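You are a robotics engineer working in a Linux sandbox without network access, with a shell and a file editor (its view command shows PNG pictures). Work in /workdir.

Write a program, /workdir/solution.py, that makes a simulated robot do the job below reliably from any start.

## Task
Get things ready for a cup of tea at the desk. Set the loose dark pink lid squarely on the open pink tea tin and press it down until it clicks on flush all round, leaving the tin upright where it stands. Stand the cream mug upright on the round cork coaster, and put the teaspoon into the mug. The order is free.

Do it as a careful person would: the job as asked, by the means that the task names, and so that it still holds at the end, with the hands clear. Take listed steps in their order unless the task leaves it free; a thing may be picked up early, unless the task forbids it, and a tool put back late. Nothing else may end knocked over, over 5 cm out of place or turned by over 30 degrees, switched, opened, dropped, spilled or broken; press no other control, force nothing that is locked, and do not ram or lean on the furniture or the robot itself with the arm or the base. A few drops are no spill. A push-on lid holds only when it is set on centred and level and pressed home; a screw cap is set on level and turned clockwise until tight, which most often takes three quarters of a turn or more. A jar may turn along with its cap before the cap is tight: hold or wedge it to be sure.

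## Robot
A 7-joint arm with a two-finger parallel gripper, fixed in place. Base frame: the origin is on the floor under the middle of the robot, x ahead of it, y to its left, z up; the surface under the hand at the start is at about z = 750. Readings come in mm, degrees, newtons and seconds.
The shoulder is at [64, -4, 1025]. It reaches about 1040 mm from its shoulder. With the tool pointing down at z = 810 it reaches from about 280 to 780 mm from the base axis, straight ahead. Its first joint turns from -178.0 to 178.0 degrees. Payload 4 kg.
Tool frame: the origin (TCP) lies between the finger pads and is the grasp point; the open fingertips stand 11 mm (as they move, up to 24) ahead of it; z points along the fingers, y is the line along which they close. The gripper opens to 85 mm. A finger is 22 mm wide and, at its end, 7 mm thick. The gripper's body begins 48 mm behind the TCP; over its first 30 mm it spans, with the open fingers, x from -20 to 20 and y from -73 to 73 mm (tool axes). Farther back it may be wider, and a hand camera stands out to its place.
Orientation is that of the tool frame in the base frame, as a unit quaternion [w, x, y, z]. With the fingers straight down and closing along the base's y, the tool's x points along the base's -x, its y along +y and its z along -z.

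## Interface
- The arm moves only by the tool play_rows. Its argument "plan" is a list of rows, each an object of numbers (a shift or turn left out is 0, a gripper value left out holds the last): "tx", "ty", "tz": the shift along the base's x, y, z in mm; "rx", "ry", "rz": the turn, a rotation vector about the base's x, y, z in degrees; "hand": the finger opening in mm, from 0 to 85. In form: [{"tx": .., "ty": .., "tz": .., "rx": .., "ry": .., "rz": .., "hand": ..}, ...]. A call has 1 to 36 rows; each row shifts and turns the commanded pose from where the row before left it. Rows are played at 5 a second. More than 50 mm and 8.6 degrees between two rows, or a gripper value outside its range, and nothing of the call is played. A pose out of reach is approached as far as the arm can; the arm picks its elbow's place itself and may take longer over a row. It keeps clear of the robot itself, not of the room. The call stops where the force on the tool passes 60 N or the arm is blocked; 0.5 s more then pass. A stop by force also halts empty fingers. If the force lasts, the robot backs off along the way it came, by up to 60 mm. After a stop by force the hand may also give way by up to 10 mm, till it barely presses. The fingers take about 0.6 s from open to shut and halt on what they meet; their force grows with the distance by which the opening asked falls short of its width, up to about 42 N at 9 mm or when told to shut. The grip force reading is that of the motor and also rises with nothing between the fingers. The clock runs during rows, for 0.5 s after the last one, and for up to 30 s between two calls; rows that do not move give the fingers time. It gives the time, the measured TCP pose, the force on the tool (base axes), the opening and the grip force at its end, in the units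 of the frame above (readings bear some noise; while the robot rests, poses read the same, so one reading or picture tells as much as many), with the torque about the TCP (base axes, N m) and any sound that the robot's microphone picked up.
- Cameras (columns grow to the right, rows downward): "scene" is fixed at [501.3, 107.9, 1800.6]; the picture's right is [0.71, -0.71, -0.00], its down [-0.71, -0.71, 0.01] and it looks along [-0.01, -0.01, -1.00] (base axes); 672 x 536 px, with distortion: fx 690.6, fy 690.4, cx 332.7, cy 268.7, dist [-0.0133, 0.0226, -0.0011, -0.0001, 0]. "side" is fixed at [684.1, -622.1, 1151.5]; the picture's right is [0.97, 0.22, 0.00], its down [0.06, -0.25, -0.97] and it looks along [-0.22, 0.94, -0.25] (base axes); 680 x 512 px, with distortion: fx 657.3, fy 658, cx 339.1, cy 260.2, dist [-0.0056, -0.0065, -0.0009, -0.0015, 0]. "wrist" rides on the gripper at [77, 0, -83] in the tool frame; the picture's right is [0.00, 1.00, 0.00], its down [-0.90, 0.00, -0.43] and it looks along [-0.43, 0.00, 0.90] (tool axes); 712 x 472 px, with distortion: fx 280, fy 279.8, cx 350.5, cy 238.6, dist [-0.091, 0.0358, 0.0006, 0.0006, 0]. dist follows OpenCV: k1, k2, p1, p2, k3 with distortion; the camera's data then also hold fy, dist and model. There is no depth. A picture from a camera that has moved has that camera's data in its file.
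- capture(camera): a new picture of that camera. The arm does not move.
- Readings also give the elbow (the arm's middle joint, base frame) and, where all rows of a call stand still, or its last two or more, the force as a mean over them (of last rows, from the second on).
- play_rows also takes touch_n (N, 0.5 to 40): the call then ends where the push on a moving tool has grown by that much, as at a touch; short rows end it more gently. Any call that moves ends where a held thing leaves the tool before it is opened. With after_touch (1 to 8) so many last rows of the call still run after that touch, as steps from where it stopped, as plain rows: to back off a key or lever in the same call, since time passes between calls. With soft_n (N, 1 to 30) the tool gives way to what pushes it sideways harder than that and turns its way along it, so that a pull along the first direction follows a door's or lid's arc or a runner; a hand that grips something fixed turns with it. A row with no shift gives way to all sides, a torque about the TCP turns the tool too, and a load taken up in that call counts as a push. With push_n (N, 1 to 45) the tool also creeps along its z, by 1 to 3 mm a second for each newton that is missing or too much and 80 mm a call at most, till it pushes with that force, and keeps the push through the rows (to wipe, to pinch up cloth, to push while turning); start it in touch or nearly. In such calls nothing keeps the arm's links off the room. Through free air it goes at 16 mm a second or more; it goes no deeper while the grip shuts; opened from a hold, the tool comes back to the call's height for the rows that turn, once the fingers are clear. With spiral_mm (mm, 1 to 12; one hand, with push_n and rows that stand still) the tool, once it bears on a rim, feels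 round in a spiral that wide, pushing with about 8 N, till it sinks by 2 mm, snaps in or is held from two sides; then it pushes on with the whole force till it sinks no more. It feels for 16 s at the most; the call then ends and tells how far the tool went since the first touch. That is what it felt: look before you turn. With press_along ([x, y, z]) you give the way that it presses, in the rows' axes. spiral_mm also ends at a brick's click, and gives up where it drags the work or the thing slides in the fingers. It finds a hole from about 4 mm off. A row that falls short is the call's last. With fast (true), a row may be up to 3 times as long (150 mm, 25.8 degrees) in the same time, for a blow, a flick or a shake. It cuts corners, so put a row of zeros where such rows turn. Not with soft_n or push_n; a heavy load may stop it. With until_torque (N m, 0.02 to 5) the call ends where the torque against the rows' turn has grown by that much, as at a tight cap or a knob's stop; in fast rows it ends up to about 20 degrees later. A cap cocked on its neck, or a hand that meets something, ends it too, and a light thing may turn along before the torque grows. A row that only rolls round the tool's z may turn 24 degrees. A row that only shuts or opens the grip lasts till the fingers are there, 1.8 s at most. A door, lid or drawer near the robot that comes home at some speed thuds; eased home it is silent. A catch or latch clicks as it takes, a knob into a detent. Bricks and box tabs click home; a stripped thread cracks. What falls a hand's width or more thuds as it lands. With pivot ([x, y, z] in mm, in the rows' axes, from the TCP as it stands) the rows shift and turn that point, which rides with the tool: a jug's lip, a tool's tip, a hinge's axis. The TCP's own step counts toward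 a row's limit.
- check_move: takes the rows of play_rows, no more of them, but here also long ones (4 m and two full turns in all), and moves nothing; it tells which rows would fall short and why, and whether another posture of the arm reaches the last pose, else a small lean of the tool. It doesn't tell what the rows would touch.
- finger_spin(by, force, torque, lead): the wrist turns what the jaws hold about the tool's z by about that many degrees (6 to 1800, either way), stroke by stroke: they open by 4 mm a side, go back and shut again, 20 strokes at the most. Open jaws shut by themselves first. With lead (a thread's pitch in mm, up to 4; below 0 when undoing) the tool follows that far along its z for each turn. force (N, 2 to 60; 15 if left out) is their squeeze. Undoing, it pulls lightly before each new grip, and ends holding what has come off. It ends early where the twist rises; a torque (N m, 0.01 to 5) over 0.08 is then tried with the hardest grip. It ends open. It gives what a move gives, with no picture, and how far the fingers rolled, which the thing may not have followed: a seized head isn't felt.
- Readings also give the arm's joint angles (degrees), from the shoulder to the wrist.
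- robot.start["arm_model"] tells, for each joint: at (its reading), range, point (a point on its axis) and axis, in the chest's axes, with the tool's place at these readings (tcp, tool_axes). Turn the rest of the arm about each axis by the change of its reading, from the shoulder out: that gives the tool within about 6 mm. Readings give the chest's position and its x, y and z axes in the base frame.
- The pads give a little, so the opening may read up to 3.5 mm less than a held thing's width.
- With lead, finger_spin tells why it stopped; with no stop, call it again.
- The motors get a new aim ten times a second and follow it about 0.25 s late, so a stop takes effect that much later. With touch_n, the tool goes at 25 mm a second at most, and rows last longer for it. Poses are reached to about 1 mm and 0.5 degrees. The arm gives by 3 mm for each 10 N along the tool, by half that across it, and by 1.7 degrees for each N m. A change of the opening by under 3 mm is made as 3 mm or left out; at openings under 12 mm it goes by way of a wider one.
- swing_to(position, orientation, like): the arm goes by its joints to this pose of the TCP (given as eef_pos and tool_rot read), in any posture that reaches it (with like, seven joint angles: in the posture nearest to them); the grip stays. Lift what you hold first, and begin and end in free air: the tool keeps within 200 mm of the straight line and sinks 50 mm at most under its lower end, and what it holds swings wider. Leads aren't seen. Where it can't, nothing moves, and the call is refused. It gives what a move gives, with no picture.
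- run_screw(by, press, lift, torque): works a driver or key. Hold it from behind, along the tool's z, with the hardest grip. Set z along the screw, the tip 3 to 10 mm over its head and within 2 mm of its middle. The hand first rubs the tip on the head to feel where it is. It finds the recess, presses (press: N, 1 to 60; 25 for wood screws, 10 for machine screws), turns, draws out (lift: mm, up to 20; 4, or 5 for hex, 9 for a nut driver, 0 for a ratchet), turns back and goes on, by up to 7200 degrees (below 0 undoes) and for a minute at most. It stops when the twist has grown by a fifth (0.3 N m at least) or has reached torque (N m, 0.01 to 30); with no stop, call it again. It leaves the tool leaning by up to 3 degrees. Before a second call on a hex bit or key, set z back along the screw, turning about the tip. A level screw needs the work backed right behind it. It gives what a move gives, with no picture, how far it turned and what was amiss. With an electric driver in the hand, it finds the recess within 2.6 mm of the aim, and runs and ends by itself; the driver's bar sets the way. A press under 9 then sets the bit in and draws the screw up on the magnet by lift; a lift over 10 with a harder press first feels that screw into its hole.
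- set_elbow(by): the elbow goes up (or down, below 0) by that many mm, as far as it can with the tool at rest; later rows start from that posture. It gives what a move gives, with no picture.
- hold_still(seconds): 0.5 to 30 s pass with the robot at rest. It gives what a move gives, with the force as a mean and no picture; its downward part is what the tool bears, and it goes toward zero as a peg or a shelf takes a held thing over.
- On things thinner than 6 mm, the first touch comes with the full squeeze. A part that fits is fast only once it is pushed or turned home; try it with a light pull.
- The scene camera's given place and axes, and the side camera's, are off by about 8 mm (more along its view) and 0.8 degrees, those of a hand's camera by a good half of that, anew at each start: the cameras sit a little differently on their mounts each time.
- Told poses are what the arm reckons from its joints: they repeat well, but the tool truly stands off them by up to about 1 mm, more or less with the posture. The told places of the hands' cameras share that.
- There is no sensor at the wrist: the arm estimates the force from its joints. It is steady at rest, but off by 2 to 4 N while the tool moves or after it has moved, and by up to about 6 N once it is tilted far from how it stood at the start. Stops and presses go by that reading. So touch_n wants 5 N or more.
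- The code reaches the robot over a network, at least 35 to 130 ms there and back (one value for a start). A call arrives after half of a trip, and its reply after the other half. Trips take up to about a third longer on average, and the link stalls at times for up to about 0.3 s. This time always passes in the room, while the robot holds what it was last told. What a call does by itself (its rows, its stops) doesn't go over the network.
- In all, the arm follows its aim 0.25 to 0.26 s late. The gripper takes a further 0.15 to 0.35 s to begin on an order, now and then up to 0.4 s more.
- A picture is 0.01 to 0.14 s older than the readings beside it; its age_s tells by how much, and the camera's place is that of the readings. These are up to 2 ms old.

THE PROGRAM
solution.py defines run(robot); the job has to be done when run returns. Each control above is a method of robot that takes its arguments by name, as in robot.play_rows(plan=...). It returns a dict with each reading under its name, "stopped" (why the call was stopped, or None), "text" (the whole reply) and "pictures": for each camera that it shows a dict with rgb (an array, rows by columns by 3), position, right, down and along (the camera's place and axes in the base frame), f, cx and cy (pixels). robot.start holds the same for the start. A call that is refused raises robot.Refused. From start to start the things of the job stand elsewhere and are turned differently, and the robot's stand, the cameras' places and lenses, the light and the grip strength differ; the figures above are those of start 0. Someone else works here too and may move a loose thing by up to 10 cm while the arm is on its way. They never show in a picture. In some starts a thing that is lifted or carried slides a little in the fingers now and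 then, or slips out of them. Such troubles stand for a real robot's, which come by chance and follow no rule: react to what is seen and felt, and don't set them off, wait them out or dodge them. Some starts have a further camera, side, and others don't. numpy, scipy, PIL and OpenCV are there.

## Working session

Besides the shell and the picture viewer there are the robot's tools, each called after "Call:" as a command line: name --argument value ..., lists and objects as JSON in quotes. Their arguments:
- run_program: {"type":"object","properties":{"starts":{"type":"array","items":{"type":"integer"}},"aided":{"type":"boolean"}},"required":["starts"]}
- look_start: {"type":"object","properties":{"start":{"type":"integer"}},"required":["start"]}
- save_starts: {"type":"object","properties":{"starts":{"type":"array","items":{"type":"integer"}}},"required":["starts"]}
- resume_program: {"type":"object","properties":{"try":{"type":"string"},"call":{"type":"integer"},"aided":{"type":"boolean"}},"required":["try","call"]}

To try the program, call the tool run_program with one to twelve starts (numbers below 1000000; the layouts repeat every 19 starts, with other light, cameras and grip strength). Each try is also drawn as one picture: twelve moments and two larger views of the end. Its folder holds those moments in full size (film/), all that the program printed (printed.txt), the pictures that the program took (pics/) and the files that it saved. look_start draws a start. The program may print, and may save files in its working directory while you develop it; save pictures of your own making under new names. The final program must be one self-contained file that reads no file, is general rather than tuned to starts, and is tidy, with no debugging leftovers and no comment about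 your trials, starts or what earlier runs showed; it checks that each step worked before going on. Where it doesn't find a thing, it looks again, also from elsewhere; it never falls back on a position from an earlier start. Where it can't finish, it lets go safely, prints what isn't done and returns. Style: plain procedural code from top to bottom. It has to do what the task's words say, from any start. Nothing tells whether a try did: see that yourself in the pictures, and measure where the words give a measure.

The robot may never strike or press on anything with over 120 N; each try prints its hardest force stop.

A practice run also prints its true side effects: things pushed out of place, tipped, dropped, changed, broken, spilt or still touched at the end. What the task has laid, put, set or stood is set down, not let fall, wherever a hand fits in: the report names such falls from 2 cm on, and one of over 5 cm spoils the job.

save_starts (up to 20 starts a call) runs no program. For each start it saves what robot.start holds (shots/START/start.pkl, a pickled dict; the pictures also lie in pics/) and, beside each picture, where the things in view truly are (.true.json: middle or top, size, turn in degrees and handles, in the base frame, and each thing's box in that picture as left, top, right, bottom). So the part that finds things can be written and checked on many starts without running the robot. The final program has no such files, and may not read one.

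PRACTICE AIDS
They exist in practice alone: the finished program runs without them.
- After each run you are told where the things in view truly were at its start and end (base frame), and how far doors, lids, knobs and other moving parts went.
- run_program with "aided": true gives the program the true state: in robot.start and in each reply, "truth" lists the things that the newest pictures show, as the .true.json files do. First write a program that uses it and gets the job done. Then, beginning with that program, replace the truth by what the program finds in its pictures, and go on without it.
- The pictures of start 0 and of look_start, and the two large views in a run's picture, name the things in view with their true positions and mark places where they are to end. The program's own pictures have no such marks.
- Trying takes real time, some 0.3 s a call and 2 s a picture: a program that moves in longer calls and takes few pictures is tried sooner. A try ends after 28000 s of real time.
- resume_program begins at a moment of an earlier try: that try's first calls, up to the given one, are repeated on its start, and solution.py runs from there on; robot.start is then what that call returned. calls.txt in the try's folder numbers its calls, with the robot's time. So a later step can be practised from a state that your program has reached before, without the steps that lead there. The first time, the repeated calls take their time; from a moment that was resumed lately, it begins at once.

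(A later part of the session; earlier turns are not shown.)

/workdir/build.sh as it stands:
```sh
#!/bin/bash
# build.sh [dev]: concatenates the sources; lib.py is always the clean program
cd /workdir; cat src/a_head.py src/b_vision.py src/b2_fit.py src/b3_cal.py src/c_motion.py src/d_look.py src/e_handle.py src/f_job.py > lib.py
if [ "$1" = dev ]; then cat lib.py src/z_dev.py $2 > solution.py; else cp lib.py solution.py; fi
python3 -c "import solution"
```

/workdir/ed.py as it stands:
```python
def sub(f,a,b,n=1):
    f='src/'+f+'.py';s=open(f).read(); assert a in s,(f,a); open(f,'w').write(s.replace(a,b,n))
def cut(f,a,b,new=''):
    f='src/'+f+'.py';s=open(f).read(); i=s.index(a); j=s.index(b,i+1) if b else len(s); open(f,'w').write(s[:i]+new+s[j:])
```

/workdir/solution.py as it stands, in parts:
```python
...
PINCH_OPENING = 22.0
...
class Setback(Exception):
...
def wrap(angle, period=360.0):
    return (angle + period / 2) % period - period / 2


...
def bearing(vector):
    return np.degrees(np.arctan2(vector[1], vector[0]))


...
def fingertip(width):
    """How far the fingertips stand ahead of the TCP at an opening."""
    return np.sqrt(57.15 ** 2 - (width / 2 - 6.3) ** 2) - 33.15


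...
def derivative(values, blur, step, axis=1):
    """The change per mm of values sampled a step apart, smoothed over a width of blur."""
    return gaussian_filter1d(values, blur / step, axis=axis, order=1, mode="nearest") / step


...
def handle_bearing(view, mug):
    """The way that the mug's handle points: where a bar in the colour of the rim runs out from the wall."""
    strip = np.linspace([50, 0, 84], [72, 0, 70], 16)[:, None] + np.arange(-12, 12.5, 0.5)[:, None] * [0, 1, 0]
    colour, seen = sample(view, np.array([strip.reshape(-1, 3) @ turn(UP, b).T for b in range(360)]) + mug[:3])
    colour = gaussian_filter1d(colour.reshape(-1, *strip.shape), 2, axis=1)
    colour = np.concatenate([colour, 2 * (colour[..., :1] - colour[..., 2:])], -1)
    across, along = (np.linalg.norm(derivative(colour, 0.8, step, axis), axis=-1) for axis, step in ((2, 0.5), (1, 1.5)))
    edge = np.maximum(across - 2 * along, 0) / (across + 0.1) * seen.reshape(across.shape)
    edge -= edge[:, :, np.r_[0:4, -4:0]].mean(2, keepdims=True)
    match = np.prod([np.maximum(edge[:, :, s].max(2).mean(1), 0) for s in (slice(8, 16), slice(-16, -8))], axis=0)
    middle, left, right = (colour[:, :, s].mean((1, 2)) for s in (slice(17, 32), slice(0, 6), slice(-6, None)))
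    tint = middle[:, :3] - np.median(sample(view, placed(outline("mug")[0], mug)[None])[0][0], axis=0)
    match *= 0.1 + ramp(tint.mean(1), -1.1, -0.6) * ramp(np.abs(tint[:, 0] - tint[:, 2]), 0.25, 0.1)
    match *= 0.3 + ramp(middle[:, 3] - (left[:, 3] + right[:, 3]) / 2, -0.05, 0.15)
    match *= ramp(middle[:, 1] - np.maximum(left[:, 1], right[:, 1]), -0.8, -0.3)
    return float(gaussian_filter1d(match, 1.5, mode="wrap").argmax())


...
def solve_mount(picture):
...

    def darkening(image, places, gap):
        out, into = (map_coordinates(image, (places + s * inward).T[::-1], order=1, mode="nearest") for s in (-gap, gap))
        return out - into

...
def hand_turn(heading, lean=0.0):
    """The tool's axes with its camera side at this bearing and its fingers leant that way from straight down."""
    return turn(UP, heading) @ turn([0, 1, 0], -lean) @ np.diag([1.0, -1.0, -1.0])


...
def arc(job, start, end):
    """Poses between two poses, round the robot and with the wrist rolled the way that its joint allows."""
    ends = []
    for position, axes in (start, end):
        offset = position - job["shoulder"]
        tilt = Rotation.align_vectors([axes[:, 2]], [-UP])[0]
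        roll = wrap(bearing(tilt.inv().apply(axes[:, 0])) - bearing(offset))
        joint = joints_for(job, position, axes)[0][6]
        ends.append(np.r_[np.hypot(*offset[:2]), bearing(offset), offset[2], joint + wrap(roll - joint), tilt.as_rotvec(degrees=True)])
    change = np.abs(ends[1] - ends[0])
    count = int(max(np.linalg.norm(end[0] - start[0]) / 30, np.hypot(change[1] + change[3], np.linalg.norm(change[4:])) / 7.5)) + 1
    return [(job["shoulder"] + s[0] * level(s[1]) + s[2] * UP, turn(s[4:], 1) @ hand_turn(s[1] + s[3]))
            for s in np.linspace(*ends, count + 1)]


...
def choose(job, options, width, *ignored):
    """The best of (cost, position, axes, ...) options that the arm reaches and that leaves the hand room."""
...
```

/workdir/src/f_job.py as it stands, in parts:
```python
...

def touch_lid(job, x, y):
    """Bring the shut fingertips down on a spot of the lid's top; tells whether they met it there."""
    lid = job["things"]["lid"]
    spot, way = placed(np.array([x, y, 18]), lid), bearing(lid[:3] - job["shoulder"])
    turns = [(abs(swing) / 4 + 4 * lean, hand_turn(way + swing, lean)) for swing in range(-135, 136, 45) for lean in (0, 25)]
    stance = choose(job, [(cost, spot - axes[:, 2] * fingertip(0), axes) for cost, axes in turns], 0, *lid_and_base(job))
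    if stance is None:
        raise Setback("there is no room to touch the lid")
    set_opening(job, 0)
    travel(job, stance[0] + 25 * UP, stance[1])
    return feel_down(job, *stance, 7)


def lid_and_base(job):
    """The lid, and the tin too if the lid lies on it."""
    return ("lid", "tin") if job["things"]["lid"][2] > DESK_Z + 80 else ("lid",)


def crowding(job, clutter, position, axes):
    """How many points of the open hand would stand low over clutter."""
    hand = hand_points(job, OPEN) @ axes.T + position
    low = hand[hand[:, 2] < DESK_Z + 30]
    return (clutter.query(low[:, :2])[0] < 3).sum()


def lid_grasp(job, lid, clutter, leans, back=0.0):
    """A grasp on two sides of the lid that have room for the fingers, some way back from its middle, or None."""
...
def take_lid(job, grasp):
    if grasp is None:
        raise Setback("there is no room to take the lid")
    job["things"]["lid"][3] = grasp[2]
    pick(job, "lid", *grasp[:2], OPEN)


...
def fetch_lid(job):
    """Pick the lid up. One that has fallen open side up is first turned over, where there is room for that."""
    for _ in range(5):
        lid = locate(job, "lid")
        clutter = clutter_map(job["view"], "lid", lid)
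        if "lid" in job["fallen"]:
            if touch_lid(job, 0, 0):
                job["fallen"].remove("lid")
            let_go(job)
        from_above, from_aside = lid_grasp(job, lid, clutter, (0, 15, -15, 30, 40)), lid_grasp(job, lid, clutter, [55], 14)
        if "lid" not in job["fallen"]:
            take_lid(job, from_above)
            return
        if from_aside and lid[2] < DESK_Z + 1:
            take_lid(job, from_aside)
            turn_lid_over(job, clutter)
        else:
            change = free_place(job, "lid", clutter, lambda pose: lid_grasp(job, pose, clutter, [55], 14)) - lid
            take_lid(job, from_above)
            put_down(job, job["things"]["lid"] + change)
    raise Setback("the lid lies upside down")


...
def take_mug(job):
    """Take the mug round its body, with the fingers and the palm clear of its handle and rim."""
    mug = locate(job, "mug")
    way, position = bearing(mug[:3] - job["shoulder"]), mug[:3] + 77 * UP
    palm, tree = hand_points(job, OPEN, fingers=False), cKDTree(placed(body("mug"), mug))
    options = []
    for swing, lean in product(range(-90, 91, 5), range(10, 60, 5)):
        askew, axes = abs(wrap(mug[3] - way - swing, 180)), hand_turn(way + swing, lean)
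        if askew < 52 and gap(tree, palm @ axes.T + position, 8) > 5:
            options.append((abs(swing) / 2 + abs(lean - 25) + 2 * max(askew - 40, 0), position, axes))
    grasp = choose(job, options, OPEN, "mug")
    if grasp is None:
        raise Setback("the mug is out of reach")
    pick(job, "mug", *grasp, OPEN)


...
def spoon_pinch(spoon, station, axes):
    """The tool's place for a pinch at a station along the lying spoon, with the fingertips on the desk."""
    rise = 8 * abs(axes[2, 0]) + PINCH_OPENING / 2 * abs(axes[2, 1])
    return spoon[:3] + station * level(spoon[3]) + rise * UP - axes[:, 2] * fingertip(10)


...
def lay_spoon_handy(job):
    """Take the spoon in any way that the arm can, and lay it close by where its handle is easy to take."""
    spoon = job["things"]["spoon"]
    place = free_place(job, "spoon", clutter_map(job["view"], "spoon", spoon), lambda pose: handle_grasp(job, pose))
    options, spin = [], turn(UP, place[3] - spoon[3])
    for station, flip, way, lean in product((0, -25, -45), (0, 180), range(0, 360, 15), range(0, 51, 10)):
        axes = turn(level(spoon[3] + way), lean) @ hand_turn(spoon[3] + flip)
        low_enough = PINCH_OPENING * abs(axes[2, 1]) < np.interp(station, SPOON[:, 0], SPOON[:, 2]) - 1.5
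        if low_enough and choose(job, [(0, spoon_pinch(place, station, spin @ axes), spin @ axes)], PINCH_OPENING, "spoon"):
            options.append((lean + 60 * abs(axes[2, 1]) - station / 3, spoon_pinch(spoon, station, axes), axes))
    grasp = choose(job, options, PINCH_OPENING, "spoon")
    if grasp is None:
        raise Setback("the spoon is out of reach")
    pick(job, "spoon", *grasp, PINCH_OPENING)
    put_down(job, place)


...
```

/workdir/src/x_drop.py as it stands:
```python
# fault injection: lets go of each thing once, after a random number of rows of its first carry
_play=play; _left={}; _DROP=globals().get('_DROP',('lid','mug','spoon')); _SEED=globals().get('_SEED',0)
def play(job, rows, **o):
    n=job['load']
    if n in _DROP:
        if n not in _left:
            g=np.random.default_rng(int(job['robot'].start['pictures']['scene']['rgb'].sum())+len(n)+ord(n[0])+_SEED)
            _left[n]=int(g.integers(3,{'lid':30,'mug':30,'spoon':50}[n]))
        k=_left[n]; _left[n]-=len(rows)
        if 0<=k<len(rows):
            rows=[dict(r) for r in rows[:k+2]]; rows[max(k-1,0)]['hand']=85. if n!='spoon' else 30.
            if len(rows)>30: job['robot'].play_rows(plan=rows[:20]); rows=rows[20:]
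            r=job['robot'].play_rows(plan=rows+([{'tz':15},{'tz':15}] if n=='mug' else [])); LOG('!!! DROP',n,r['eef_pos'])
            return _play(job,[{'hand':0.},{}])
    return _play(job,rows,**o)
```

```bash
cd /workdir && python3 - <<'E'
from ed import *
sub('b2_fit','''    across, along = (np.linalg.norm(derivative(colour, 0.8, step, axis), axis=-1) for axis, step in ((2, 0.5), (1, 1.5)))
''','''    across = np.linalg.norm(derivative(colour, 0.8, 0.5, axis=2), axis=-1)
    along = np.linalg.norm(derivative(colour, 0.8, 1.5, axis=1), axis=-1)
''')
sub('b3_cal','''    def darkening(image, places, gap):
        out, into = (map_coordinates(image, (places + s * inward).T[::-1], order=1, mode="nearest") for s in (-gap, gap))
''','''    def darkening(image, places, span):
        out, into = (map_coordinates(image, (places + s * inward).T[::-1], order=1, mode="nearest")
                     for s in (-span, span))
''')
sub('c_motion','''        ends.append(np.r_[np.hypot(*offset[:2]), bearing(offset), offset[2], joint + wrap(roll - joint), tilt.as_rotvec(degrees=True)])
    change = np.abs(ends[1] - ends[0])
    count = int(max(np.linalg.norm(end[0] - start[0]) / 30, np.hypot(change[1] + change[3], np.linalg.norm(change[4:])) / 7.5)) + 1
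''','''        ends.append(np.r_[np.hypot(*offset[:2]), bearing(offset), offset[2], joint + wrap(roll - joint),
                          tilt.as_rotvec(degrees=True)])
    change = np.abs(ends[1] - ends[0])
    twist = np.hypot(change[1] + change[3], np.linalg.norm(change[4:]))
    count = int(max(np.linalg.norm(end[0] - start[0]) / 30, twist / 7.5)) + 1
''')
sub('f_job','''    turns = [(abs(swing) / 4 + 4 * lean, hand_turn(way + swing, lean)) for swing in range(-135, 136, 45) for lean in (0, 25)]
    stance = choose(job, [(cost, spot - axes[:, 2] * fingertip(0), axes) for cost, axes in turns], 0, *lid_and_base(job))
''','''    options = []
    for swing, lean in product(range(-135, 136, 45), (0, 25)):
        axes = hand_turn(way + swing, lean)
        options.append((abs(swing) / 4 + 4 * lean, spot - axes[:, 2] * fingertip(0), axes))
    stance = choose(job, options, 0, *lid_and_base(job))
''')
sub('f_job','''        from_above, from_aside = lid_grasp(job, lid, clutter, (0, 15, -15, 30, 40)), lid_grasp(job, lid, clutter, [55], 14)
        if "lid" not in job["fallen"]:
            take_lid(job, from_above)
            return
''','''        from_above = lid_grasp(job, lid, clutter, (0, 15, -15, 30, 40))
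        if "lid" not in job["fallen"]:
            take_lid(job, from_above)
            return
        from_aside = lid_grasp(job, lid, clutter, [55], 14)
''')
sub('f_job','''        if low_enough and choose(job, [(0, spoon_pinch(place, station, spin @ axes), spin @ axes)], PINCH_OPENING, "spoon"):
''','''        release = (0, spoon_pinch(place, station, spin @ axes), spin @ axes)
        if low_enough and choose(job, [release], PINCH_OPENING, "spoon"):
''')
# helper before its first use
s=open('src/f_job.py').read()
i=s.index('def lid_and_base'); j=s.index('def crowding')
blk=s[i:j]; s=s[:i]+s[j:]
k=s.index('def touch_lid'); s=s[:k]+blk+s[k:]
open('src/f_job.py','w').write(s)
E
./build.sh && awk 'length>120{print FILENAME":"FNR": "length}' solution.py; ./build.sh dev src/x_drop.py
```

```text
(no output)
```

Call:
run_program --starts '[21,28,36,33,35,37]'

```text
start 21: the program ran to its end; ended at 1432 s after 913 calls; force stops 0; side effects: spare mug tipped; picture: runs/021_start21/film.png
truly, at the start (base frame, mm): tea tin middle [281.0, 328.0, 806.0], turned -170.0 degrees; mug middle [779.0, -91.0, 797.0], turned 146.0 degrees; coaster middle [426.0, 217.0, 753.0], turned 94.0 degrees; teaspoon middle [471.0, 483.0, 757.0], turned 150.0 degrees; lid middle [382.0, 382.0, 759.0], turned -45.0 degrees
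truly, at the end (base frame, mm): tea tin middle [281.0, 327.0, 806.0], turned -168.0 degrees; mug middle [618.0, 69.0, 781.0], turned -117.0 degrees; coaster middle [426.0, 217.0, 753.0], turned 94.0 degrees; teaspoon middle [471.0, 483.0, 757.0], turned 150.0 degrees
truly, parts that move: small desk drawer key turns from 0 (shut) to 90 (open) degrees: -0 at the start, -0 to -0 on the way, -0 at the end; small desk drawer slides from 0 (shut) to 340 (open) mm: 0 at the start, 0 to 0 on the way, 0 at the end; wide desk drawer key turns from 0 (shut) to 90 (open) degrees: -0 at the start, -0 to -0 on the way, -0 at the end; notebook cover turns from 0 (shut) to 170 (open) degrees: -0 at the start, -0 to -0 on the way, -0 at the end; right mouse button slides from 0 (shut) to 1 (open) mm: -0 at the start, -0 to -0 on the way, -0 at the end; scroll wheel turns from 0 (shut) to 360 (open) degrees: 0 at the start, 0 to 0 on the way, 0 at the end; left mouse button slides from 0 (shut) to 1 (open) mm: -0 at the start, -0 to -0 on the way, -0 at the end; wide desk drawer slides from 0 (shut) to 340 (open) mm: 0 at the start, 0 to 0 on the way, 0 at the end
Setback: the lid slipped out of the fingers
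Setback: the mug slipped out of the fingers
Setback: the mug is nowhere to be seen
Setback: the mug is nowhere to be seen
Setback: the mug is nowhere to be seen
Setback: the mug is nowhere to be seen
Setback: the mug is nowhere to be seen
Setback: the mug is nowhere to be seen
Setback: the mug is nowhere to be seen
Setback: the mug is nowhere to be seen
Setback: the mug is nowhere to be seen
Setback: the mug is nowhere to be seen
Setback: the mug is nowhere to be seen
Not done: the mug on the coaster, the spoon in the mug.

start 28: the program ran to its end; ended at 314 s after 208 calls; force stops 0; side effects: none; picture: runs/021_start28/film.png
truly, at the start (base frame, mm): tea tin middle [417.0, 276.0, 806.0], turned 106.0 degrees; mug middle [822.0, -127.0, 797.0], turned 170.0 degrees; coaster middle [641.0, 225.0, 753.0], turned -88.0 degrees; teaspoon middle [444.0, 594.0, 757.0], turned -29.0 degrees; lid middle [382.0, 453.0, 759.0], turned -45.0 degrees
truly, at the end (base frame, mm): tea tin middle [418.0, 276.0, 806.0], turned 107.0 degrees; mug middle [644.0, 207.0, 803.0], turned -83.0 degrees; coaster middle [641.0, 225.0, 753.0], turned -88.0 degrees; teaspoon middle [643.0, 238.0, 823.0], turned -63.0 degrees; lid middle [418.0, 276.0, 857.0], turned -164.0 degrees; pen middle [749.0, 370.0, 754.0], turned 68.0 degrees; wide desk drawer key middle [480.0, 178.0, 685.0], turned to -0.0 degrees (shut 0.0, open 90.0); mouse battery cover middle [665.0, 449.0, 777.0], turned -37.0 degrees; notebook cover middle [849.0, 311.0, 767.0], turned to -0.0 degrees (shut 0.0, open 170.0); leather notebook middle [848.0, 312.0, 758.0], turned -49.0 degrees; mouse middle [679.0, 467.0, 759.0], turned -37.0 degrees; memory stick middle [572.0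, 482.0, 754.0], turned 25.0 degrees; right mouse button middle [705.0, 479.0, 775.0], slid to -0.0 (shut 0.0, open 1.0); scroll wheel middle [696.0, 489.0, 773.0], turned to 0.0 degrees (shut 0.0, open 360.0); left mouse button middle [683.0, 496.0, 775.0], slid to -0.0 (shut 0.0, open 1.0); eraser middle [565.0, 557.0, 755.0], turned -37.0 degrees
truly, parts that move: small desk drawer key turns from 0 (shut) to 90 (open) degrees: -0 at the start, -0 to -0 on the way, -0 at the end; small desk drawer slides from 0 (shut) to 340 (open) mm: 0 at the start, 0 to 0 on the way, 0 at the end; wide desk drawer key turns from 0 (shut) to 90 (open) degrees: -0 at the start, -0 to -0 on the way, -0 at the end; notebook cover turns from 0 (shut) to 170 (open) degrees: -0 at the start, -0 to -0 on the way, -0 at the end; right mouse button slides from 0 (shut) to 1 (open) mm: -0 at the start, -0 to -0 on the way, -0 at the end; scroll wheel turns from 0 (shut) to 360 (open) degrees: 0 at the start, 0 to 0 on the way, 0 at the end; left mouse button slides from 0 (shut) to 1 (open) mm: -0 at the start, -0 to -0 on the way, -0 at the end; wide desk drawer slides from 0 (shut) to 340 (open) mm: 0 at the start, 0 to 0 on the way, 0 at the end
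Setback: the lid slipped out of the fingers
Setback: the mug slipped out of the fingers
Setback: the spoon slipped out of the fingers
All is ready for tea.

start 36: the program ran to its end; ended at 321 s after 204 calls; force stops 0; side effects: none; picture: runs/021_start36/film.png
truly, at the start (base frame, mm): tea tin middle [603.0, 154.0, 806.0], turned 92.0 degrees; mug middle [646.0, -340.0, 797.0], turned -102.0 degrees; coaster middle [524.0, 43.0, 753.0], turned 13.0 degrees; teaspoon middle [593.0, 441.0, 757.0], turned -167.0 degrees; lid middle [590.0, 350.0, 759.0], turned -90.0 degrees; wide desk drawer key middle [465.0, 86.0, 685.0], turned to -0.0 degrees (shut 0.0, open 90.0)
truly, at the end (base frame, mm): tea tin middle [604.0, 154.0, 806.0], turned 92.0 degrees; mug middle [522.0, 62.0, 803.0], turned 89.0 degrees; coaster middle [524.0, 43.0, 753.0], turned 13.0 degrees; teaspoon middle [524.0, 57.0, 823.0], turned -80.0 degrees; lid middle [604.0, 154.0, 857.0], turned 2.0 degrees; wide desk drawer key middle [465.0, 86.0, 685.0], turned to -0.0 degrees (shut 0.0, open 90.0); pen middle [780.0, 50.0, 755.0], turned -10.0 degrees; mouse battery cover middle [788.0, 147.0, 777.0], turned -82.0 degrees; memory stick middle [745.0, 236.0, 754.0], turned -20.0 degrees; mouse middle [810.0, 150.0, 759.0], turned -82.0 degrees; notebook cover middle [820.0, -81.0, 767.0], turned to -0.0 degrees (shut 0.0, open 170.0); leather notebook middle [820.0, -79.0, 758.0], turned -94.0 degrees
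truly, parts that move: wide desk drawer key turns from 0 (shut) to 90 (open) degrees: -0 at the start, -0 to -0 on the way, -0 at the end; small desk drawer key turns from 0 (shut) to 90 (open) degrees: -0 at the start, -0 to -0 on the way, -0 at the end; notebook cover turns from 0 (shut) to 170 (open) degrees: -0 at the start, -0 to -0 on the way, -0 at the end; right mouse button slides from 0 (shut) to 1 (open) mm: -0 at the start, -0 to -0 on the way, -0 at the end; scroll wheel turns from 0 (shut) to 360 (open) degrees: 0 at the start, 0 to 0 on the way, 0 at the end; small desk drawer slides from 0 (shut) to 340 (open) mm: 0 at the start, 0 to 0 on the way, 0 at the end; left mouse button slides from 0 (shut) to 1 (open) mm: -0 at the start, -0 to -0 on the way, -0 at the end; wide desk drawer slides from 0 (shut) to 340 (open) mm: 0 at the start, 0 to 0 on the way, 0 at the end
Setback: the lid slipped out of the fingers
Setback: the mug slipped out of the fingers
Setback: the spoon slipped out of the fingers
All is ready for tea.

start 33: the program ran to its end; ended at 376 s after 234 calls; force stops 0; side effects: none; picture: runs/021_start33/film.png
truly, at the start (base frame, mm): tea tin middle [421.0, 311.0, 806.0], turned -145.0 degrees; mug middle [779.0, 119.0, 797.0], turned -85.0 degrees; coaster middle [585.0, 339.0, 753.0], turned -172.0 degrees; teaspoon middle [484.0, 592.0, 757.0], turned -166.0 degrees
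truly, at the end (base frame, mm): tea tin middle [435.0, 320.0, 806.0], turned -145.0 degrees; mug middle [601.0, 344.0, 803.0], turned 23.0 degrees; coaster middle [585.0, 339.0, 753.0], turned -172.0 degrees; teaspoon middle [578.0, 349.0, 822.0], turned -104.0 degrees; lid middle [435.0, 320.0, 857.0], turned -54.0 degrees; memory stick middle [642.0, 482.0, 754.0], turned 25.0 degrees; mouse battery cover middle [736.0, 449.0, 777.0], turned -37.0 degrees; wide desk drawer key middle [551.0, 177.0, 685.0], turned to -0.0 degrees (shut 0.0, open 90.0); mouse middle [750.0, 467.0, 759.0], turned -37.0 degrees; pen middle [799.0, 375.0, 755.0], turned 35.0 degrees; left mouse button middle [754.0, 495.0, 775.0], slid to -0.0 (shut 0.0, open 1.0); eraser middle [636.0, 557.0, 755.0], turned -37.0 degrees; scroll wheel middle [766.0, 489.0, 773.0], turned to 0.0 degrees (shut 0.0, open 360.0); right mouse button middle [776.0, 478.0, 775.0], slid to -0.0 (shut 0.0, open 1.0); notebook cover middle [920.0, 311.0, 767.0], turned to -0.0 degrees (shut 0.0, open 170.0); leather notebook middle [919.0, 312.0, 758.0], turned -49.0 degrees
truly, parts that move: small desk drawer key turns from 0 (shut) to 90 (open) degrees: -0 at the start, -0 to -0 on the way, -0 at the end; wide desk drawer key turns from 0 (shut) to 90 (open) degrees: -0 at the start, -0 to -0 on the way, -0 at the end; small desk drawer slides from 0 (shut) to 340 (open) mm: 0 at the start, 0 to 0 on the way, 0 at the end; notebook cover turns from 0 (shut) to 170 (open) degrees: -0 at the start, -0 to -0 on the way, -0 at the end; right mouse button slides from 0 (shut) to 1 (open) mm: -0 at the start, -0 to -0 on the way, -0 at the end; left mouse button slides from 0 (shut) to 1 (open) mm: -0 at the start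, -0 to -0 on the way, -0 at the end; scroll wheel turns from 0 (shut) to 360 (open) degrees: 0 at the start, 0 to 0 on the way, 0 at the end; wide desk drawer slides from 0 (shut) to 340 (open) mm: 0 at the start, 0 to 0 on the way, 0 at the end
Setback: the lid slipped out of the fingers
Setback: the mug is no longer where it was
Setback: the mug slipped out of the fingers
Setback: the spoon slipped out of the fingers
All is ready for tea.

start 35: the program ran to its end; ended at 324 s after 211 calls; force stops 0; side effects: none; picture: runs/021_start35/film.png
truly, at the start (base frame, mm): tea tin middle [397.0, 342.0, 806.0], turned -79.0 degrees; mug middle [883.0, -48.0, 797.0], turned -37.0 degrees; coaster middle [723.0, 65.0, 753.0], turned -56.0 degrees; teaspoon middle [486.0, 568.0, 757.0], turned 129.0 degrees
truly, at the end (base frame, mm): tea tin middle [398.0, 341.0, 806.0], turned -79.0 degrees; mug middle [717.0, 48.0, 803.0], turned -106.0 degrees; coaster middle [723.0, 65.0, 753.0], turned -56.0 degrees; teaspoon middle [724.0, 84.0, 826.0], turned -102.0 degrees; small desk drawer key middle [828.0, -99.0, 685.0], turned to -0.0 degrees (shut 0.0, open 90.0); wide desk drawer key middle [516.0, 213.0, 685.0], turned to -0.0 degrees (shut 0.0, open 90.0); small desk drawer middle [831.0, 111.0, 638.0], slid to 0.0 (shut 0.0, open 340.0); lid middle [398.0, 341.0, 857.0], turned -79.0 degrees; notebook cover middle [884.0, 346.0, 767.0], turned to -0.0 degrees (shut 0.0, open 170.0); leather notebook middle [883.0, 348.0, 758.0], turned -49.0 degrees; pen middle [764.0, 410.0, 755.0], turned 35.0 degrees; phone middle [1032.0, 170.0, 754.0], turned -51.0 degrees
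truly, parts that move: small desk drawer key turns from 0 (shut) to 90 (open) degrees: -0 at the start, -0 to -0 on the way, -0 at the end; small desk drawer slides from 0 (shut) to 340 (open) mm: 0 at the start, 0 to 0 on the way, 0 at the end; wide desk drawer key turns from 0 (shut) to 90 (open) degrees: -0 at the start, -0 to -0 on the way, -0 at the end; notebook cover turns from 0 (shut) to 170 (open) degrees: -0 at the start, -0 to -0 on the way, -0 at the end; right mouse button slides from 0 (shut) to 1 (open) mm: -0 at the start, -0 to -0 on the way, -0 at the end; left mouse button slides from 0 (shut) to 1 (open) mm: -0 at the start, -0 to -0 on the way, -0 at the end; scroll wheel turns from 0 (shut) to 360 (open) degrees: 0 at the start, 0 to 0 on the way, 0 at the end; wide desk drawer slides from 0 (shut) to 340 (open) mm: 0 at the start, 0 to 0 on the way, 0 at the end
Setback: the lid slipped out of the fingers
Setback: the mug slipped out of the fingers
Setback: the spoon slipped out of the fingers
All is ready for tea.

start 37: the program ran to its end; ended at 371 s after 254 calls; force stops 0; side effects: none; picture: runs/021_start37/film.png
truly, at the start (base frame, mm): tea tin middle [502.0, 188.0, 806.0], turned -116.0 degrees; mug middle [715.0, 111.0, 797.0], turned -157.0 degrees; coaster middle [602.0, 258.0, 753.0], turned -47.0 degrees; teaspoon middle [329.0, 340.0, 757.0], turned 112.0 degrees; wide desk drawer key middle [480.0, 178.0, 685.0], turned to -0.0 degrees (shut 0.0, open 90.0)
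truly, at the end (base frame, mm): tea tin middle [503.0, 188.0, 806.0], turned -116.0 degrees; mug middle [596.0, 239.0, 803.0], turned -109.0 degrees; coaster middle [602.0, 256.0, 753.0], turned -47.0 degrees; teaspoon middle [541.0, 267.0, 757.0], turned 99.0 degrees; lid middle [503.0, 188.0, 857.0], turned -26.0 degrees; wide desk drawer key middle [480.0, 178.0, 685.0], turned to -0.0 degrees (shut 0.0, open 90.0); memory stick middle [572.0, 482.0, 754.0], turned 25.0 degrees; mouse battery cover middle [665.0, 449.0, 777.0], turned -37.0 degrees; pen middle [728.0, 375.0, 755.0], turned 35.0 degrees; mouse middle [679.0, 467.0, 759.0], turned -37.0 degrees; left mouse button middle [683.0, 496.0, 775.0], slid to -0.0 (shut 0.0, open 1.0); right mouse button middle [705.0, 479.0, 775.0], slid to -0.0 (shut 0.0, open 1.0); scroll wheel middle [696.0, 489.0, 773.0], turned to 0.0 degrees (shut 0.0, open 360.0); eraser middle [565.0, 557.0, 755.0], turned -37.0 degrees
truly, parts that move: wide desk drawer key turns from 0 (shut) to 90 (open) degrees: -0 at the start, -0 to -0 on the way, -0 at the end; small desk drawer key turns from 0 (shut) to 90 (open) degrees: -0 at the start, -0 to -0 on the way, -0 at the end; small desk drawer slides from 0 (shut) to 340 (open) mm: 0 at the start, 0 to 0 on the way, 0 at the end; notebook cover turns from 0 (shut) to 170 (open) degrees: -0 at the start, -0 to -0 on the way, -0 at the end; right mouse button slides from 0 (shut) to 1 (open) mm: -0 at the start, -0 to -0 on the way, -0 at the end; scroll wheel turns from 0 (shut) to 360 (open) degrees: 0 at the start, 0 to 0 on the way, 0 at the end; left mouse button slides from 0 (shut) to 1 (open) mm: -0 at the start, -0 to -0 on the way, -0 at the end; wide desk drawer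 slides from 0 (shut) to 340 (open) mm: 0 at the start, 0 to 0 on the way, 0 at the end
Setback: the lid slipped out of the fingers
Setback: the mug is no longer where it was
Setback: the mug slipped out of the fingers
Setback: the mug slipped out of the fingers
Setback: the spoon slipped out of the fingers
Setback: the spoon slipped out of the fingers
Setback: the spoon is out of reach
Setback: the spoon is out of reach
Setback: the spoon is out of reach
Setback: the spoon is out of reach
Not done: the spoon in the mug.
```

```bash
cd /workdir; for s in 21 37 33; do echo == $s; grep -n -E "!!!" runs/021_start$s/log.txt | head -12 | cut -c1-120; done; grep -n -B12 -A8 "DROP mug" runs/021_start21/log.txt | grep -v "fit mug floor" | cut -c1-150
```

```text
== 21
86:!!! DROP lid [372.9, 379.8, 900.6]
89:!!! SETBACK the lid slipped out of the fingers
188:!!! DROP mug [676.7, 34.7, 880.5]
191:!!! SETBACK the mug slipped out of the fingers
348:!!! SETBACK the mug is nowhere to be seen
575:!!! SETBACK the mug is nowhere to be seen
788:!!! SETBACK the mug is nowhere to be seen
967:!!! SETBACK the mug is nowhere to be seen
1178:!!! SETBACK the mug is nowhere to be seen
1407:!!! SETBACK the mug is nowhere to be seen
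1634:!!! SETBACK the mug is nowhere to be seen
1829:!!! SETBACK the mug is nowhere to be seen
== 37
70:!!! DROP lid [466.0, 302.4, 899.4]
73:!!! SETBACK the lid slipped out of the fingers
165:!!! SETBACK the mug is no longer where it was
235:!!! DROP mug [601.3, 258.9, 879.6]
238:!!! SETBACK the mug slipped out of the fingers
264:!!! SETBACK the mug slipped out of the fingers
352:!!! SETBACK the spoon slipped out of the fingers
433:!!! DROP spoon [534.8, 281.7, 942.0]
436:!!! SETBACK the spoon slipped out of the fingers
482:!!! SETBACK the spoon is out of reach
503:!!! SETBACK the spoon is out of reach
524:!!! SETBACK the spoon is out of reach
== 33
80:!!! DROP lid [423.5, 310.0, 899.0]
83:!!! SETBACK the lid slipped out of the fingers
223:!!! SETBACK the mug is no longer where it was
256:!!! DROP mug [693.5, 144.7, 882.0]
259:!!! SETBACK the mug slipped out of the fingers
417:!!! DROP spoon [493.6, 552.5, 829.5]
420:!!! SETBACK the spoon slipped out of the fingers
176-#103 play 4  [793.0, -102.0, 891.3] F [0.0, -0.4, -2.0] w 85.1 J [-9 53 -4 54  4 53 -2]
177-#104 play 1  [793.1, -101.9, 891.7] F [0.0, -0.4, -2.0] w 85.1 J [-9 53 -4 54  4 53 -2]
178-    look pic 105
179-    fit mug [ 792.7 -101.5  750.   146.     0.     0. ] d [-0.3  0.5  0.   0.   0.   0. ] 0.95
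180-    fit mug [ 793.  -101.6  750.8  146.     0.     0. ] d [ 0.3 -0.2  0.8  0.   0.   0. ] 0.96
181-#106 play 2  [792.2, -100.6, 871.0] F [0.6, -0.9, -0.7] w 85.1 J [-9 54 -3 57  4 49 -2]
182-#107 play 8 {'touch_n': 8} [793.5, -101.6, 832.8] F [0.2, -0.6, -0.5] w 85.1 J [-10  56  -3  59   4  44  -2]
183-#108 play 5 {'touch_n': 6} [792.1, -101.4, 826.5] F [0.7, -1.5, -0.6] w 85.1 J [-9 57 -3 59  4 45 -2]
184-#109 play 2  [792.4, -101.5, 826.8] F [2.0, 0.3, -2.2] w 77.1 J [-9 57 -3 59  4 45 -2]
185-    set_hold mug [-25.5  -0.1  72.4] [ 19.6  -0.  154.1]
186-#110 play 2  [793.0, -102.1, 846.6] F [-0.5, -1.5, -6.7] w 77.1 J [-10  56  -4  58   4  46  -2]
187-#111 play 17  [676.7, 34.7, 880.5] F [-0.3, -0.4, -2.4] w 85.1 J [-14  45 -24  76  10  51  34]
188:!!! DROP mug [676.7, 34.7, 880.5]
189-#112 play 2  [676.9, 34.8, 880.5] F [-0.3, -0.3, -2.3] w 0.0 J [-14  45 -24  76  10  51  34]
190-#113 play 3  [676.9, 34.7, 880.5] F [-0.2, -0.4, -2.3] w 0.0 J [-14  45 -24  76  10  51  34]
191-!!! SETBACK the mug slipped out of the fingers
192-#114 play 2  [676.9, 34.7, 880.5] F [-0.3, -0.4, -2.3] w 16.0 J [-14  45 -24  76  10  51  34]
193-#115 play 5  [676.5, 34.9, 946.4] F [-0.1, 0.7, -2.9] w 16.0 J [-14  41 -24  70   8  60  34]
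194-#116 play 2  [676.7, 34.9, 945.6] F [0.3, 0.2, -2.2] w 85.1 J [-14  41 -24  70   8  60  34]
195-#117 play 8  [626.9, 28.5, 924.2] F [0.3, -1.7, -1.1] w 85.1 J [-3 29 -9 96  8 36 -6]
196-#118 play 1  [626.9, 28.3, 924.1] F [0.3, -1.6, -1.1] w 85.1 J [-3 29 -9 96  8 36 -6]
```

View /workdir/runs/021_start37/film.png

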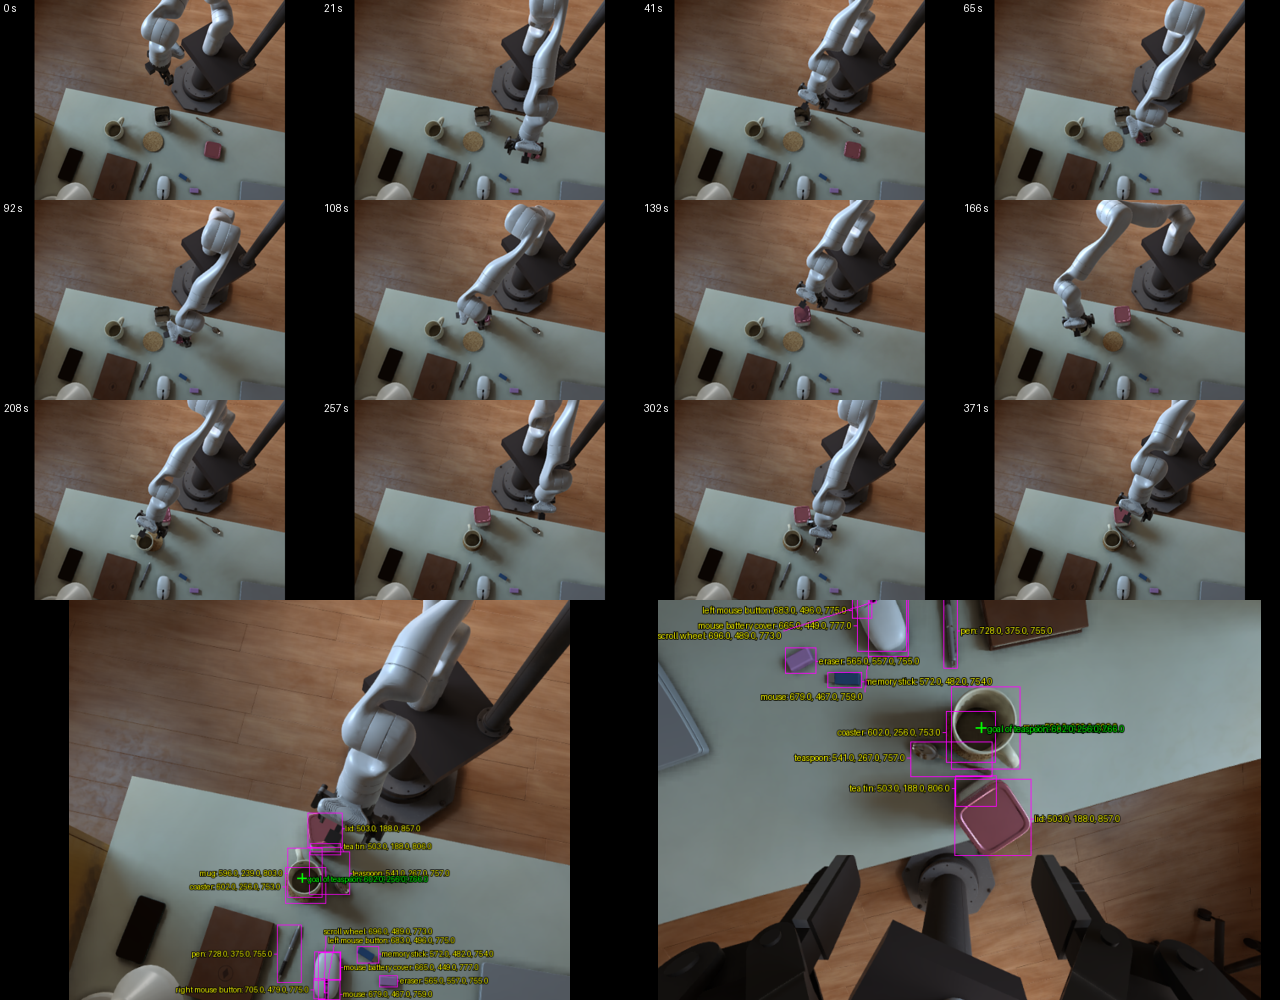

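```bash
cd /workdir && sed -n '252,272p;335,354p' runs/021_start37/log.txt | grep -v "fit mug floor" | sed -E 's/ J \[[^]]*\]//' | cut -c1-190; grep -l "left the\|leaves\|slip" runs/0*/log.txt | head -0; grep -h -i -E "left|lost" runs/0*/log.txt | sed -E 's/ J \[[^]]*\]//' | cut -c1-200 | head -20
```

```text
#129 play 1  [601.9, 255.1, 897.8] F [-0.2, 0.2, -0.7] w 85.0
    look pic 130
    fit mug [602.5 254.5 755.8 -73.    0.    0. ] d [   0.2   -0.6    0.  -360.     0.     0. ] 0.86
    fit mug [602.6 254.9 756.8 -73.    0.    0. ] d [0.1 0.4 1.  0.  0.  0. ] 0.85
#131 play 2  [602.2, 254.3, 877.6] F [0.3, 0.4, 0.4] w 85.0
#132 play 8 {'touch_n': 8} [602.7, 253.8, 839.2] F [0.9, -2.1, -0.6] w 85.0
#133 play 5 {'touch_n': 6} [602.7, 254.8, 833.1] F [0.1, -1.5, -0.2] w 85.0
#134 play 2  [602.6, 255.0, 833.6] F [0.0, -0.3, 0.4] w 79.1
    set_hold mug [-14.2   0.1  76.5] [  10.1   -0.  -143.4]
#135 play 2  [602.5, 254.1, 852.2] F [0.4, 0.1, -3.6] w 79.1
#136 play 10  [621.5, 218.5, 875.7] F [0.0, -2.6, 4.4] w 30.4 stopped in row 5: the held thing left the tool; the commanded pose is 
#137 play 3  [620.0, 219.1, 877.4] F [-2.0, -2.5, 7.2] w 0.0
!!! SETBACK the mug slipped out of the fingers
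#138 play 2  [620.2, 218.7, 876.8] F [0.4, -0.7, -2.0] w 16.1
#139 play 5  [619.5, 219.7, 935.5] F [-0.8, -1.1, -1.6] w 16.1
#140 play 2  [618.7, 219.9, 934.9] F [-0.3, -0.5, -0.5] w 85.0
#141 play 9  [580.1, 202.8, 925.0] F [1.3, -0.7, -1.9] w 85.0
#142 play 1  [580.3, 202.7, 924.5] F [1.5, -0.7, -1.9] w 85.0
    look pic 143
    search mug 0.86 [635.4 251.7   0. ] 0.20 [716.4 286.2   0. ]
    fit mug [638.  248.2 750.    0.    0.    0. ] d [ 2.6 -3.5  0.   0.   0.   0. ] 0.74
    fit spoon [327.7 340.7 751.2 112.2   0.    0. ] d [ 0.   0.   1.2 -0.   0.   0. ] 0.96
    fit spoon [327.9 340.3 756.  112.2   0.    0. ] d [ 1.9 -4.2  0.   0.2  0.   0. ] 0.91
    fit spoon [327.7 340.7 751.2 112.2   0.    0. ] d [-0.3  0.5 -4.8 -0.1  0.   0. ] 0.96
#174 play 2  [278.8, 289.5, 920.7] F [1.4, -0.7, 1.1] w 22.4
#175 play 12  [341.4, 307.2, 819.5] F [0.4, -0.8, 0.6] w 22.4
#176 play 1  [341.3, 307.1, 819.7] F [0.3, -0.7, 0.6] w 22.4
    look pic 177
    fit spoon [328.1 339.7 750.  112.3   0.    0. ] d [ 0.5 -1.   0.   0.1  0.   0. ] 0.88
    fit spoon [328.  340.1 751.  112.2   0.    0. ] d [-0.1  0.4  1.  -0.1  0.   0. ] 0.88
#178 play 3  [342.0, 306.2, 799.5] F [1.8, -1.1, 0.4] w 22.4
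#179 play 4 {'touch_n': 8} [342.4, 306.6, 780.6] F [1.7, -1.6, 0.2] w 22.4
#180 play 9 {'touch_n': 6} [342.5, 307.4, 774.9] F [1.2, -0.6, 0.4] w 22.4 stopped in row 9: the force on the tool changed by as much as was aske
#181 play 2  [341.8, 306.5, 775.2] F [1.4, -0.8, 0.7] w 8.8
    set_hold spoon [33.5 -0.1 28.3] [ 5.2  0.1 -0.1]
#182 play 4  [341.2, 306.6, 814.6] F [1.0, -1.0, -1.9] w 8.8
#183 play 11  [388.7, 301.2, 850.0] F [-0.2, 1.0, 0.0] w 0.0 stopped in row 5: the held thing left the tool; the commanded pose is 
#184 play 3  [388.7, 301.1, 850.0] F [-0.3, 0.8, 0.1] w 0.0
!!! SETBACK the spoon slipped out of the fingers
#185 play 2  [388.7, 301.1, 850.0] F [-0.2, 0.8, 0.0] w 16.1
#186 play 5  [388.7, 300.7, 915.6] F [0.1, -0.1, -1.3] w 16.1
#278 play 27  [517.2, 328.8, 904.1] F [0.9, -0.2, -2.1] w 0.0 heard: thud stopped in row 13: the held thing left the tool; the commanded pose is
#120 play 4  [746.9, 22.9, 867.4] F [1.0, -0.6, 1.2] w 68.8 stopped in row 4: the held thing left the tool; the commanded pose is 
#68 play 9  [379.2, 343.4, 903.5] F [0.2, 0.7, -0.5] w 15.6 heard: thud stopped in row 9: the held thing left the tool; the commanded pose is 
#159 play 2  [214.2, 682.8, 778.9] F [0.3, -1.8, 2.9] w 0.0 stopped in row 2: the held thing left the tool; the commanded pose is 
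#177 play 4  [228.1, 689.0, 799.5] F [1.6, -1.9, -0.9] w 0.0 stopped in row 3: the held thing left the tool; the commanded pose is 
#194 play 2  [611.1, 131.0, 861.3] F [0.1, -0.7, 6.5] w 0.0 stopped in row 1: the held thing left the tool; the commanded pose is 
#186 play 4  [343.1, 527.4, 814.4] F [0.2, 0.8, 0.3] w 0.0 stopped in row 4: the held thing left the tool; the commanded pose is 
#165 play 10  [439.6, 437.5, 805.4] F [-0.7, -0.8, 0.1] w 70.9 stopped in row 10: the held thing left the tool; the commanded pose is
#465 play 3  [528.9, 363.7, 814.2] F [0.1, -0.2, -1.0] w 0.0 stopped in row 1: the held thing left the tool; the commanded pose is 
#136 play 10  [621.5, 218.5, 875.7] F [0.0, -2.6, 4.4] w 30.4 stopped in row 5: the held thing left the tool; the commanded pose is 
#183 play 11  [388.7, 301.2, 850.0] F [-0.2, 1.0, 0.0] w 0.0 stopped in row 5: the held thing left the tool; the commanded pose is 
```

```bash
cd /workdir && cat t57.py; cat src/x_base.py; sed -n '425,440p' runs/021_start37/log.txt | cut -c1-100; tail -5 runs/021_start37/calls.txt
```

```text
import os,sys,time; os.environ['OMP_NUM_THREADS']='1'
import lib; from lib import *; from truth import truth
def J(things): return {"limits": np.array([[-175.0, 175.0], [-126.0, 126.0], [-175.0, 175.0], [2.0, 145.0], [-175.0, 175.0], [-117.0, 117.0], [-175.0, 175.0]]), "shoulder": np.array([60.0, 0.0, 1024.8]),"links": np.array([420.8, 314.4, 309.5]),"things":things,"load":None,"view":None}
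lib.pick=lambda *a:None; lib.put_down=lambda *a:None; lib.sample=lambda v,p:(0,np.ones(1,bool))
g=np.random.default_rng(int(sys.argv[1])); R=[]
for k in range(70):
    s=g.choice([0,1,3,8,10,11,12,13,14,15,16,18]); T=truth(s); P=lambda n:np.r_[T[n]['centre'][:2],750,T[n]['yaw'],0,0]
    th={'tin':P('tea tin'),'coaster':P('coaster')}; th['mug']=th['coaster']+[0,0,6,0,0,0]; th['lid']=th['tin']+[0,0,98,0,0,0]
    job=J(th); ob=obstacles(job)
    while 1:
        u=g.random(); sp=P('teaspoon')*u+th['mug']*(1-u); sp[:2]+=g.normal(0,50,2); sp[2:4]=750,g.uniform(-180,180)
        if gap(ob,placed(body('spoon'),sp))>5 and apart(sp,th['mug'])>55 and apart(sp,th['tin'])>45: break
    th['spoon']=sp; lib.clutter_map=lambda *a:cKDTree(ob.data[:,:2]); t=time.time()
    if handle_grasp(job,sp): R.append('h'); continue
    try: lay_spoon_handy(job); R.append('l%.0f'%(time.time()-t))
    except Setback as e: R.append('X'); print(s,str(e)[:20],round(apart(sp,th['tin'])),round(apart(sp,th['mug'])),round(time.time()-t))
print(*R)

def _job(robot, mount, things):
    job = {"robot": robot, "limits": np.array([[-175.0, 175.0], [-126.0, 126.0], [-175.0, 175.0], [2.0, 145.0], [-175.0, 175.0], [-117.0, 117.0], [-175.0, 175.0]]), "shoulder": np.array([60.0, 0.0, 1024.8]),
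           "links": np.array([420.8, 314.4, 309.5]),
           "mount": np.array(mount,float), "desk": DESK_Z, "things": {k:np.array(v,float) for k,v in things.items()}, "load": None, "clicked": False, "done": set()}
    note(job, robot.start)
    return job
    fit held spoon [504.6 322.  880.9  43.1  -6.1   0.7] d [-0.3  0.6 -6.9 -1.2 12.   0. ] 0.67
    fit held spoon [505.1 322.6 877.6  42.8 -10.5   0.7] d [ 0.2  1.2 -4.2 -1.4  7.6  0.1] 0.65
    fit held spoon [501.4 318.9 879.   45.6  16.4   0.4] d [-0.8  0.2  0.7  1.2 -1.5 -0.1] 0.56
    fit held spoon [501.  318.5 873.7  46.2  15.2   0.4] d [-1.2 -0.2  1.4  1.9 -2.7 -0.1] 0.65
    fit held spoon [500.9 319.  869.4  44.3  12.    0.5] d [-1.3  0.3  3.1 -0.  -5.9  0. ] 0.70
    fit held spoon [500.2 318.4 864.4  45.4  10.1   0.5] d [-1.9 -0.3  4.1  1.  -7.8 -0.1] 0.69
    set_hold spoon [33.7 -0.6 32.7] [ 2.4  0.4 -1.2]
#209 play 8  [534.8, 281.7, 942.0] F [0.1, -1.4, -1.9] w 29.7 J [42 40 -5 74 31 74 20]
!!! DROP spoon [534.8, 281.7, 942.0]
#210 play 2  [534.3, 281.4, 942.3] F [0.4, -1.1, -1.6] w 0.0 J [42 40 -5 74 31 74 20]
#211 play 3  [534.3, 281.4, 942.4] F [0.3, -1.3, -1.5] w 0.0 J [42 40 -5 74 31 74 20]
!!! SETBACK the spoon slipped out of the fingers
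#212 play 2  [534.3, 281.5, 942.4] F [0.2, -1.3, -1.7] w 16.1 J [42 40 -5 74 31 74 20]
#213 play 5  [533.9, 281.5, 1007.8] F [1.1, -2.3, -1.1] w 16.1 J [42 37 -5 68 30 82 25]
#214 play 2  [534.0, 281.5, 1007.5] F [1.2, -2.4, -1.2] w 85.0 J [42 37 -5 68 30 82 25]
#215 play 10  [554.0, 232.0, 923.7] F [0.0, 0.0, -0.6] w 85.0 J [22 29 -5 94  4 42 -3]
250 361.6 s capture
251 367.0 s play_rows
252 368.6 s play_rows
253 369.5 s play_rows
254 371.0 s play_rows
```

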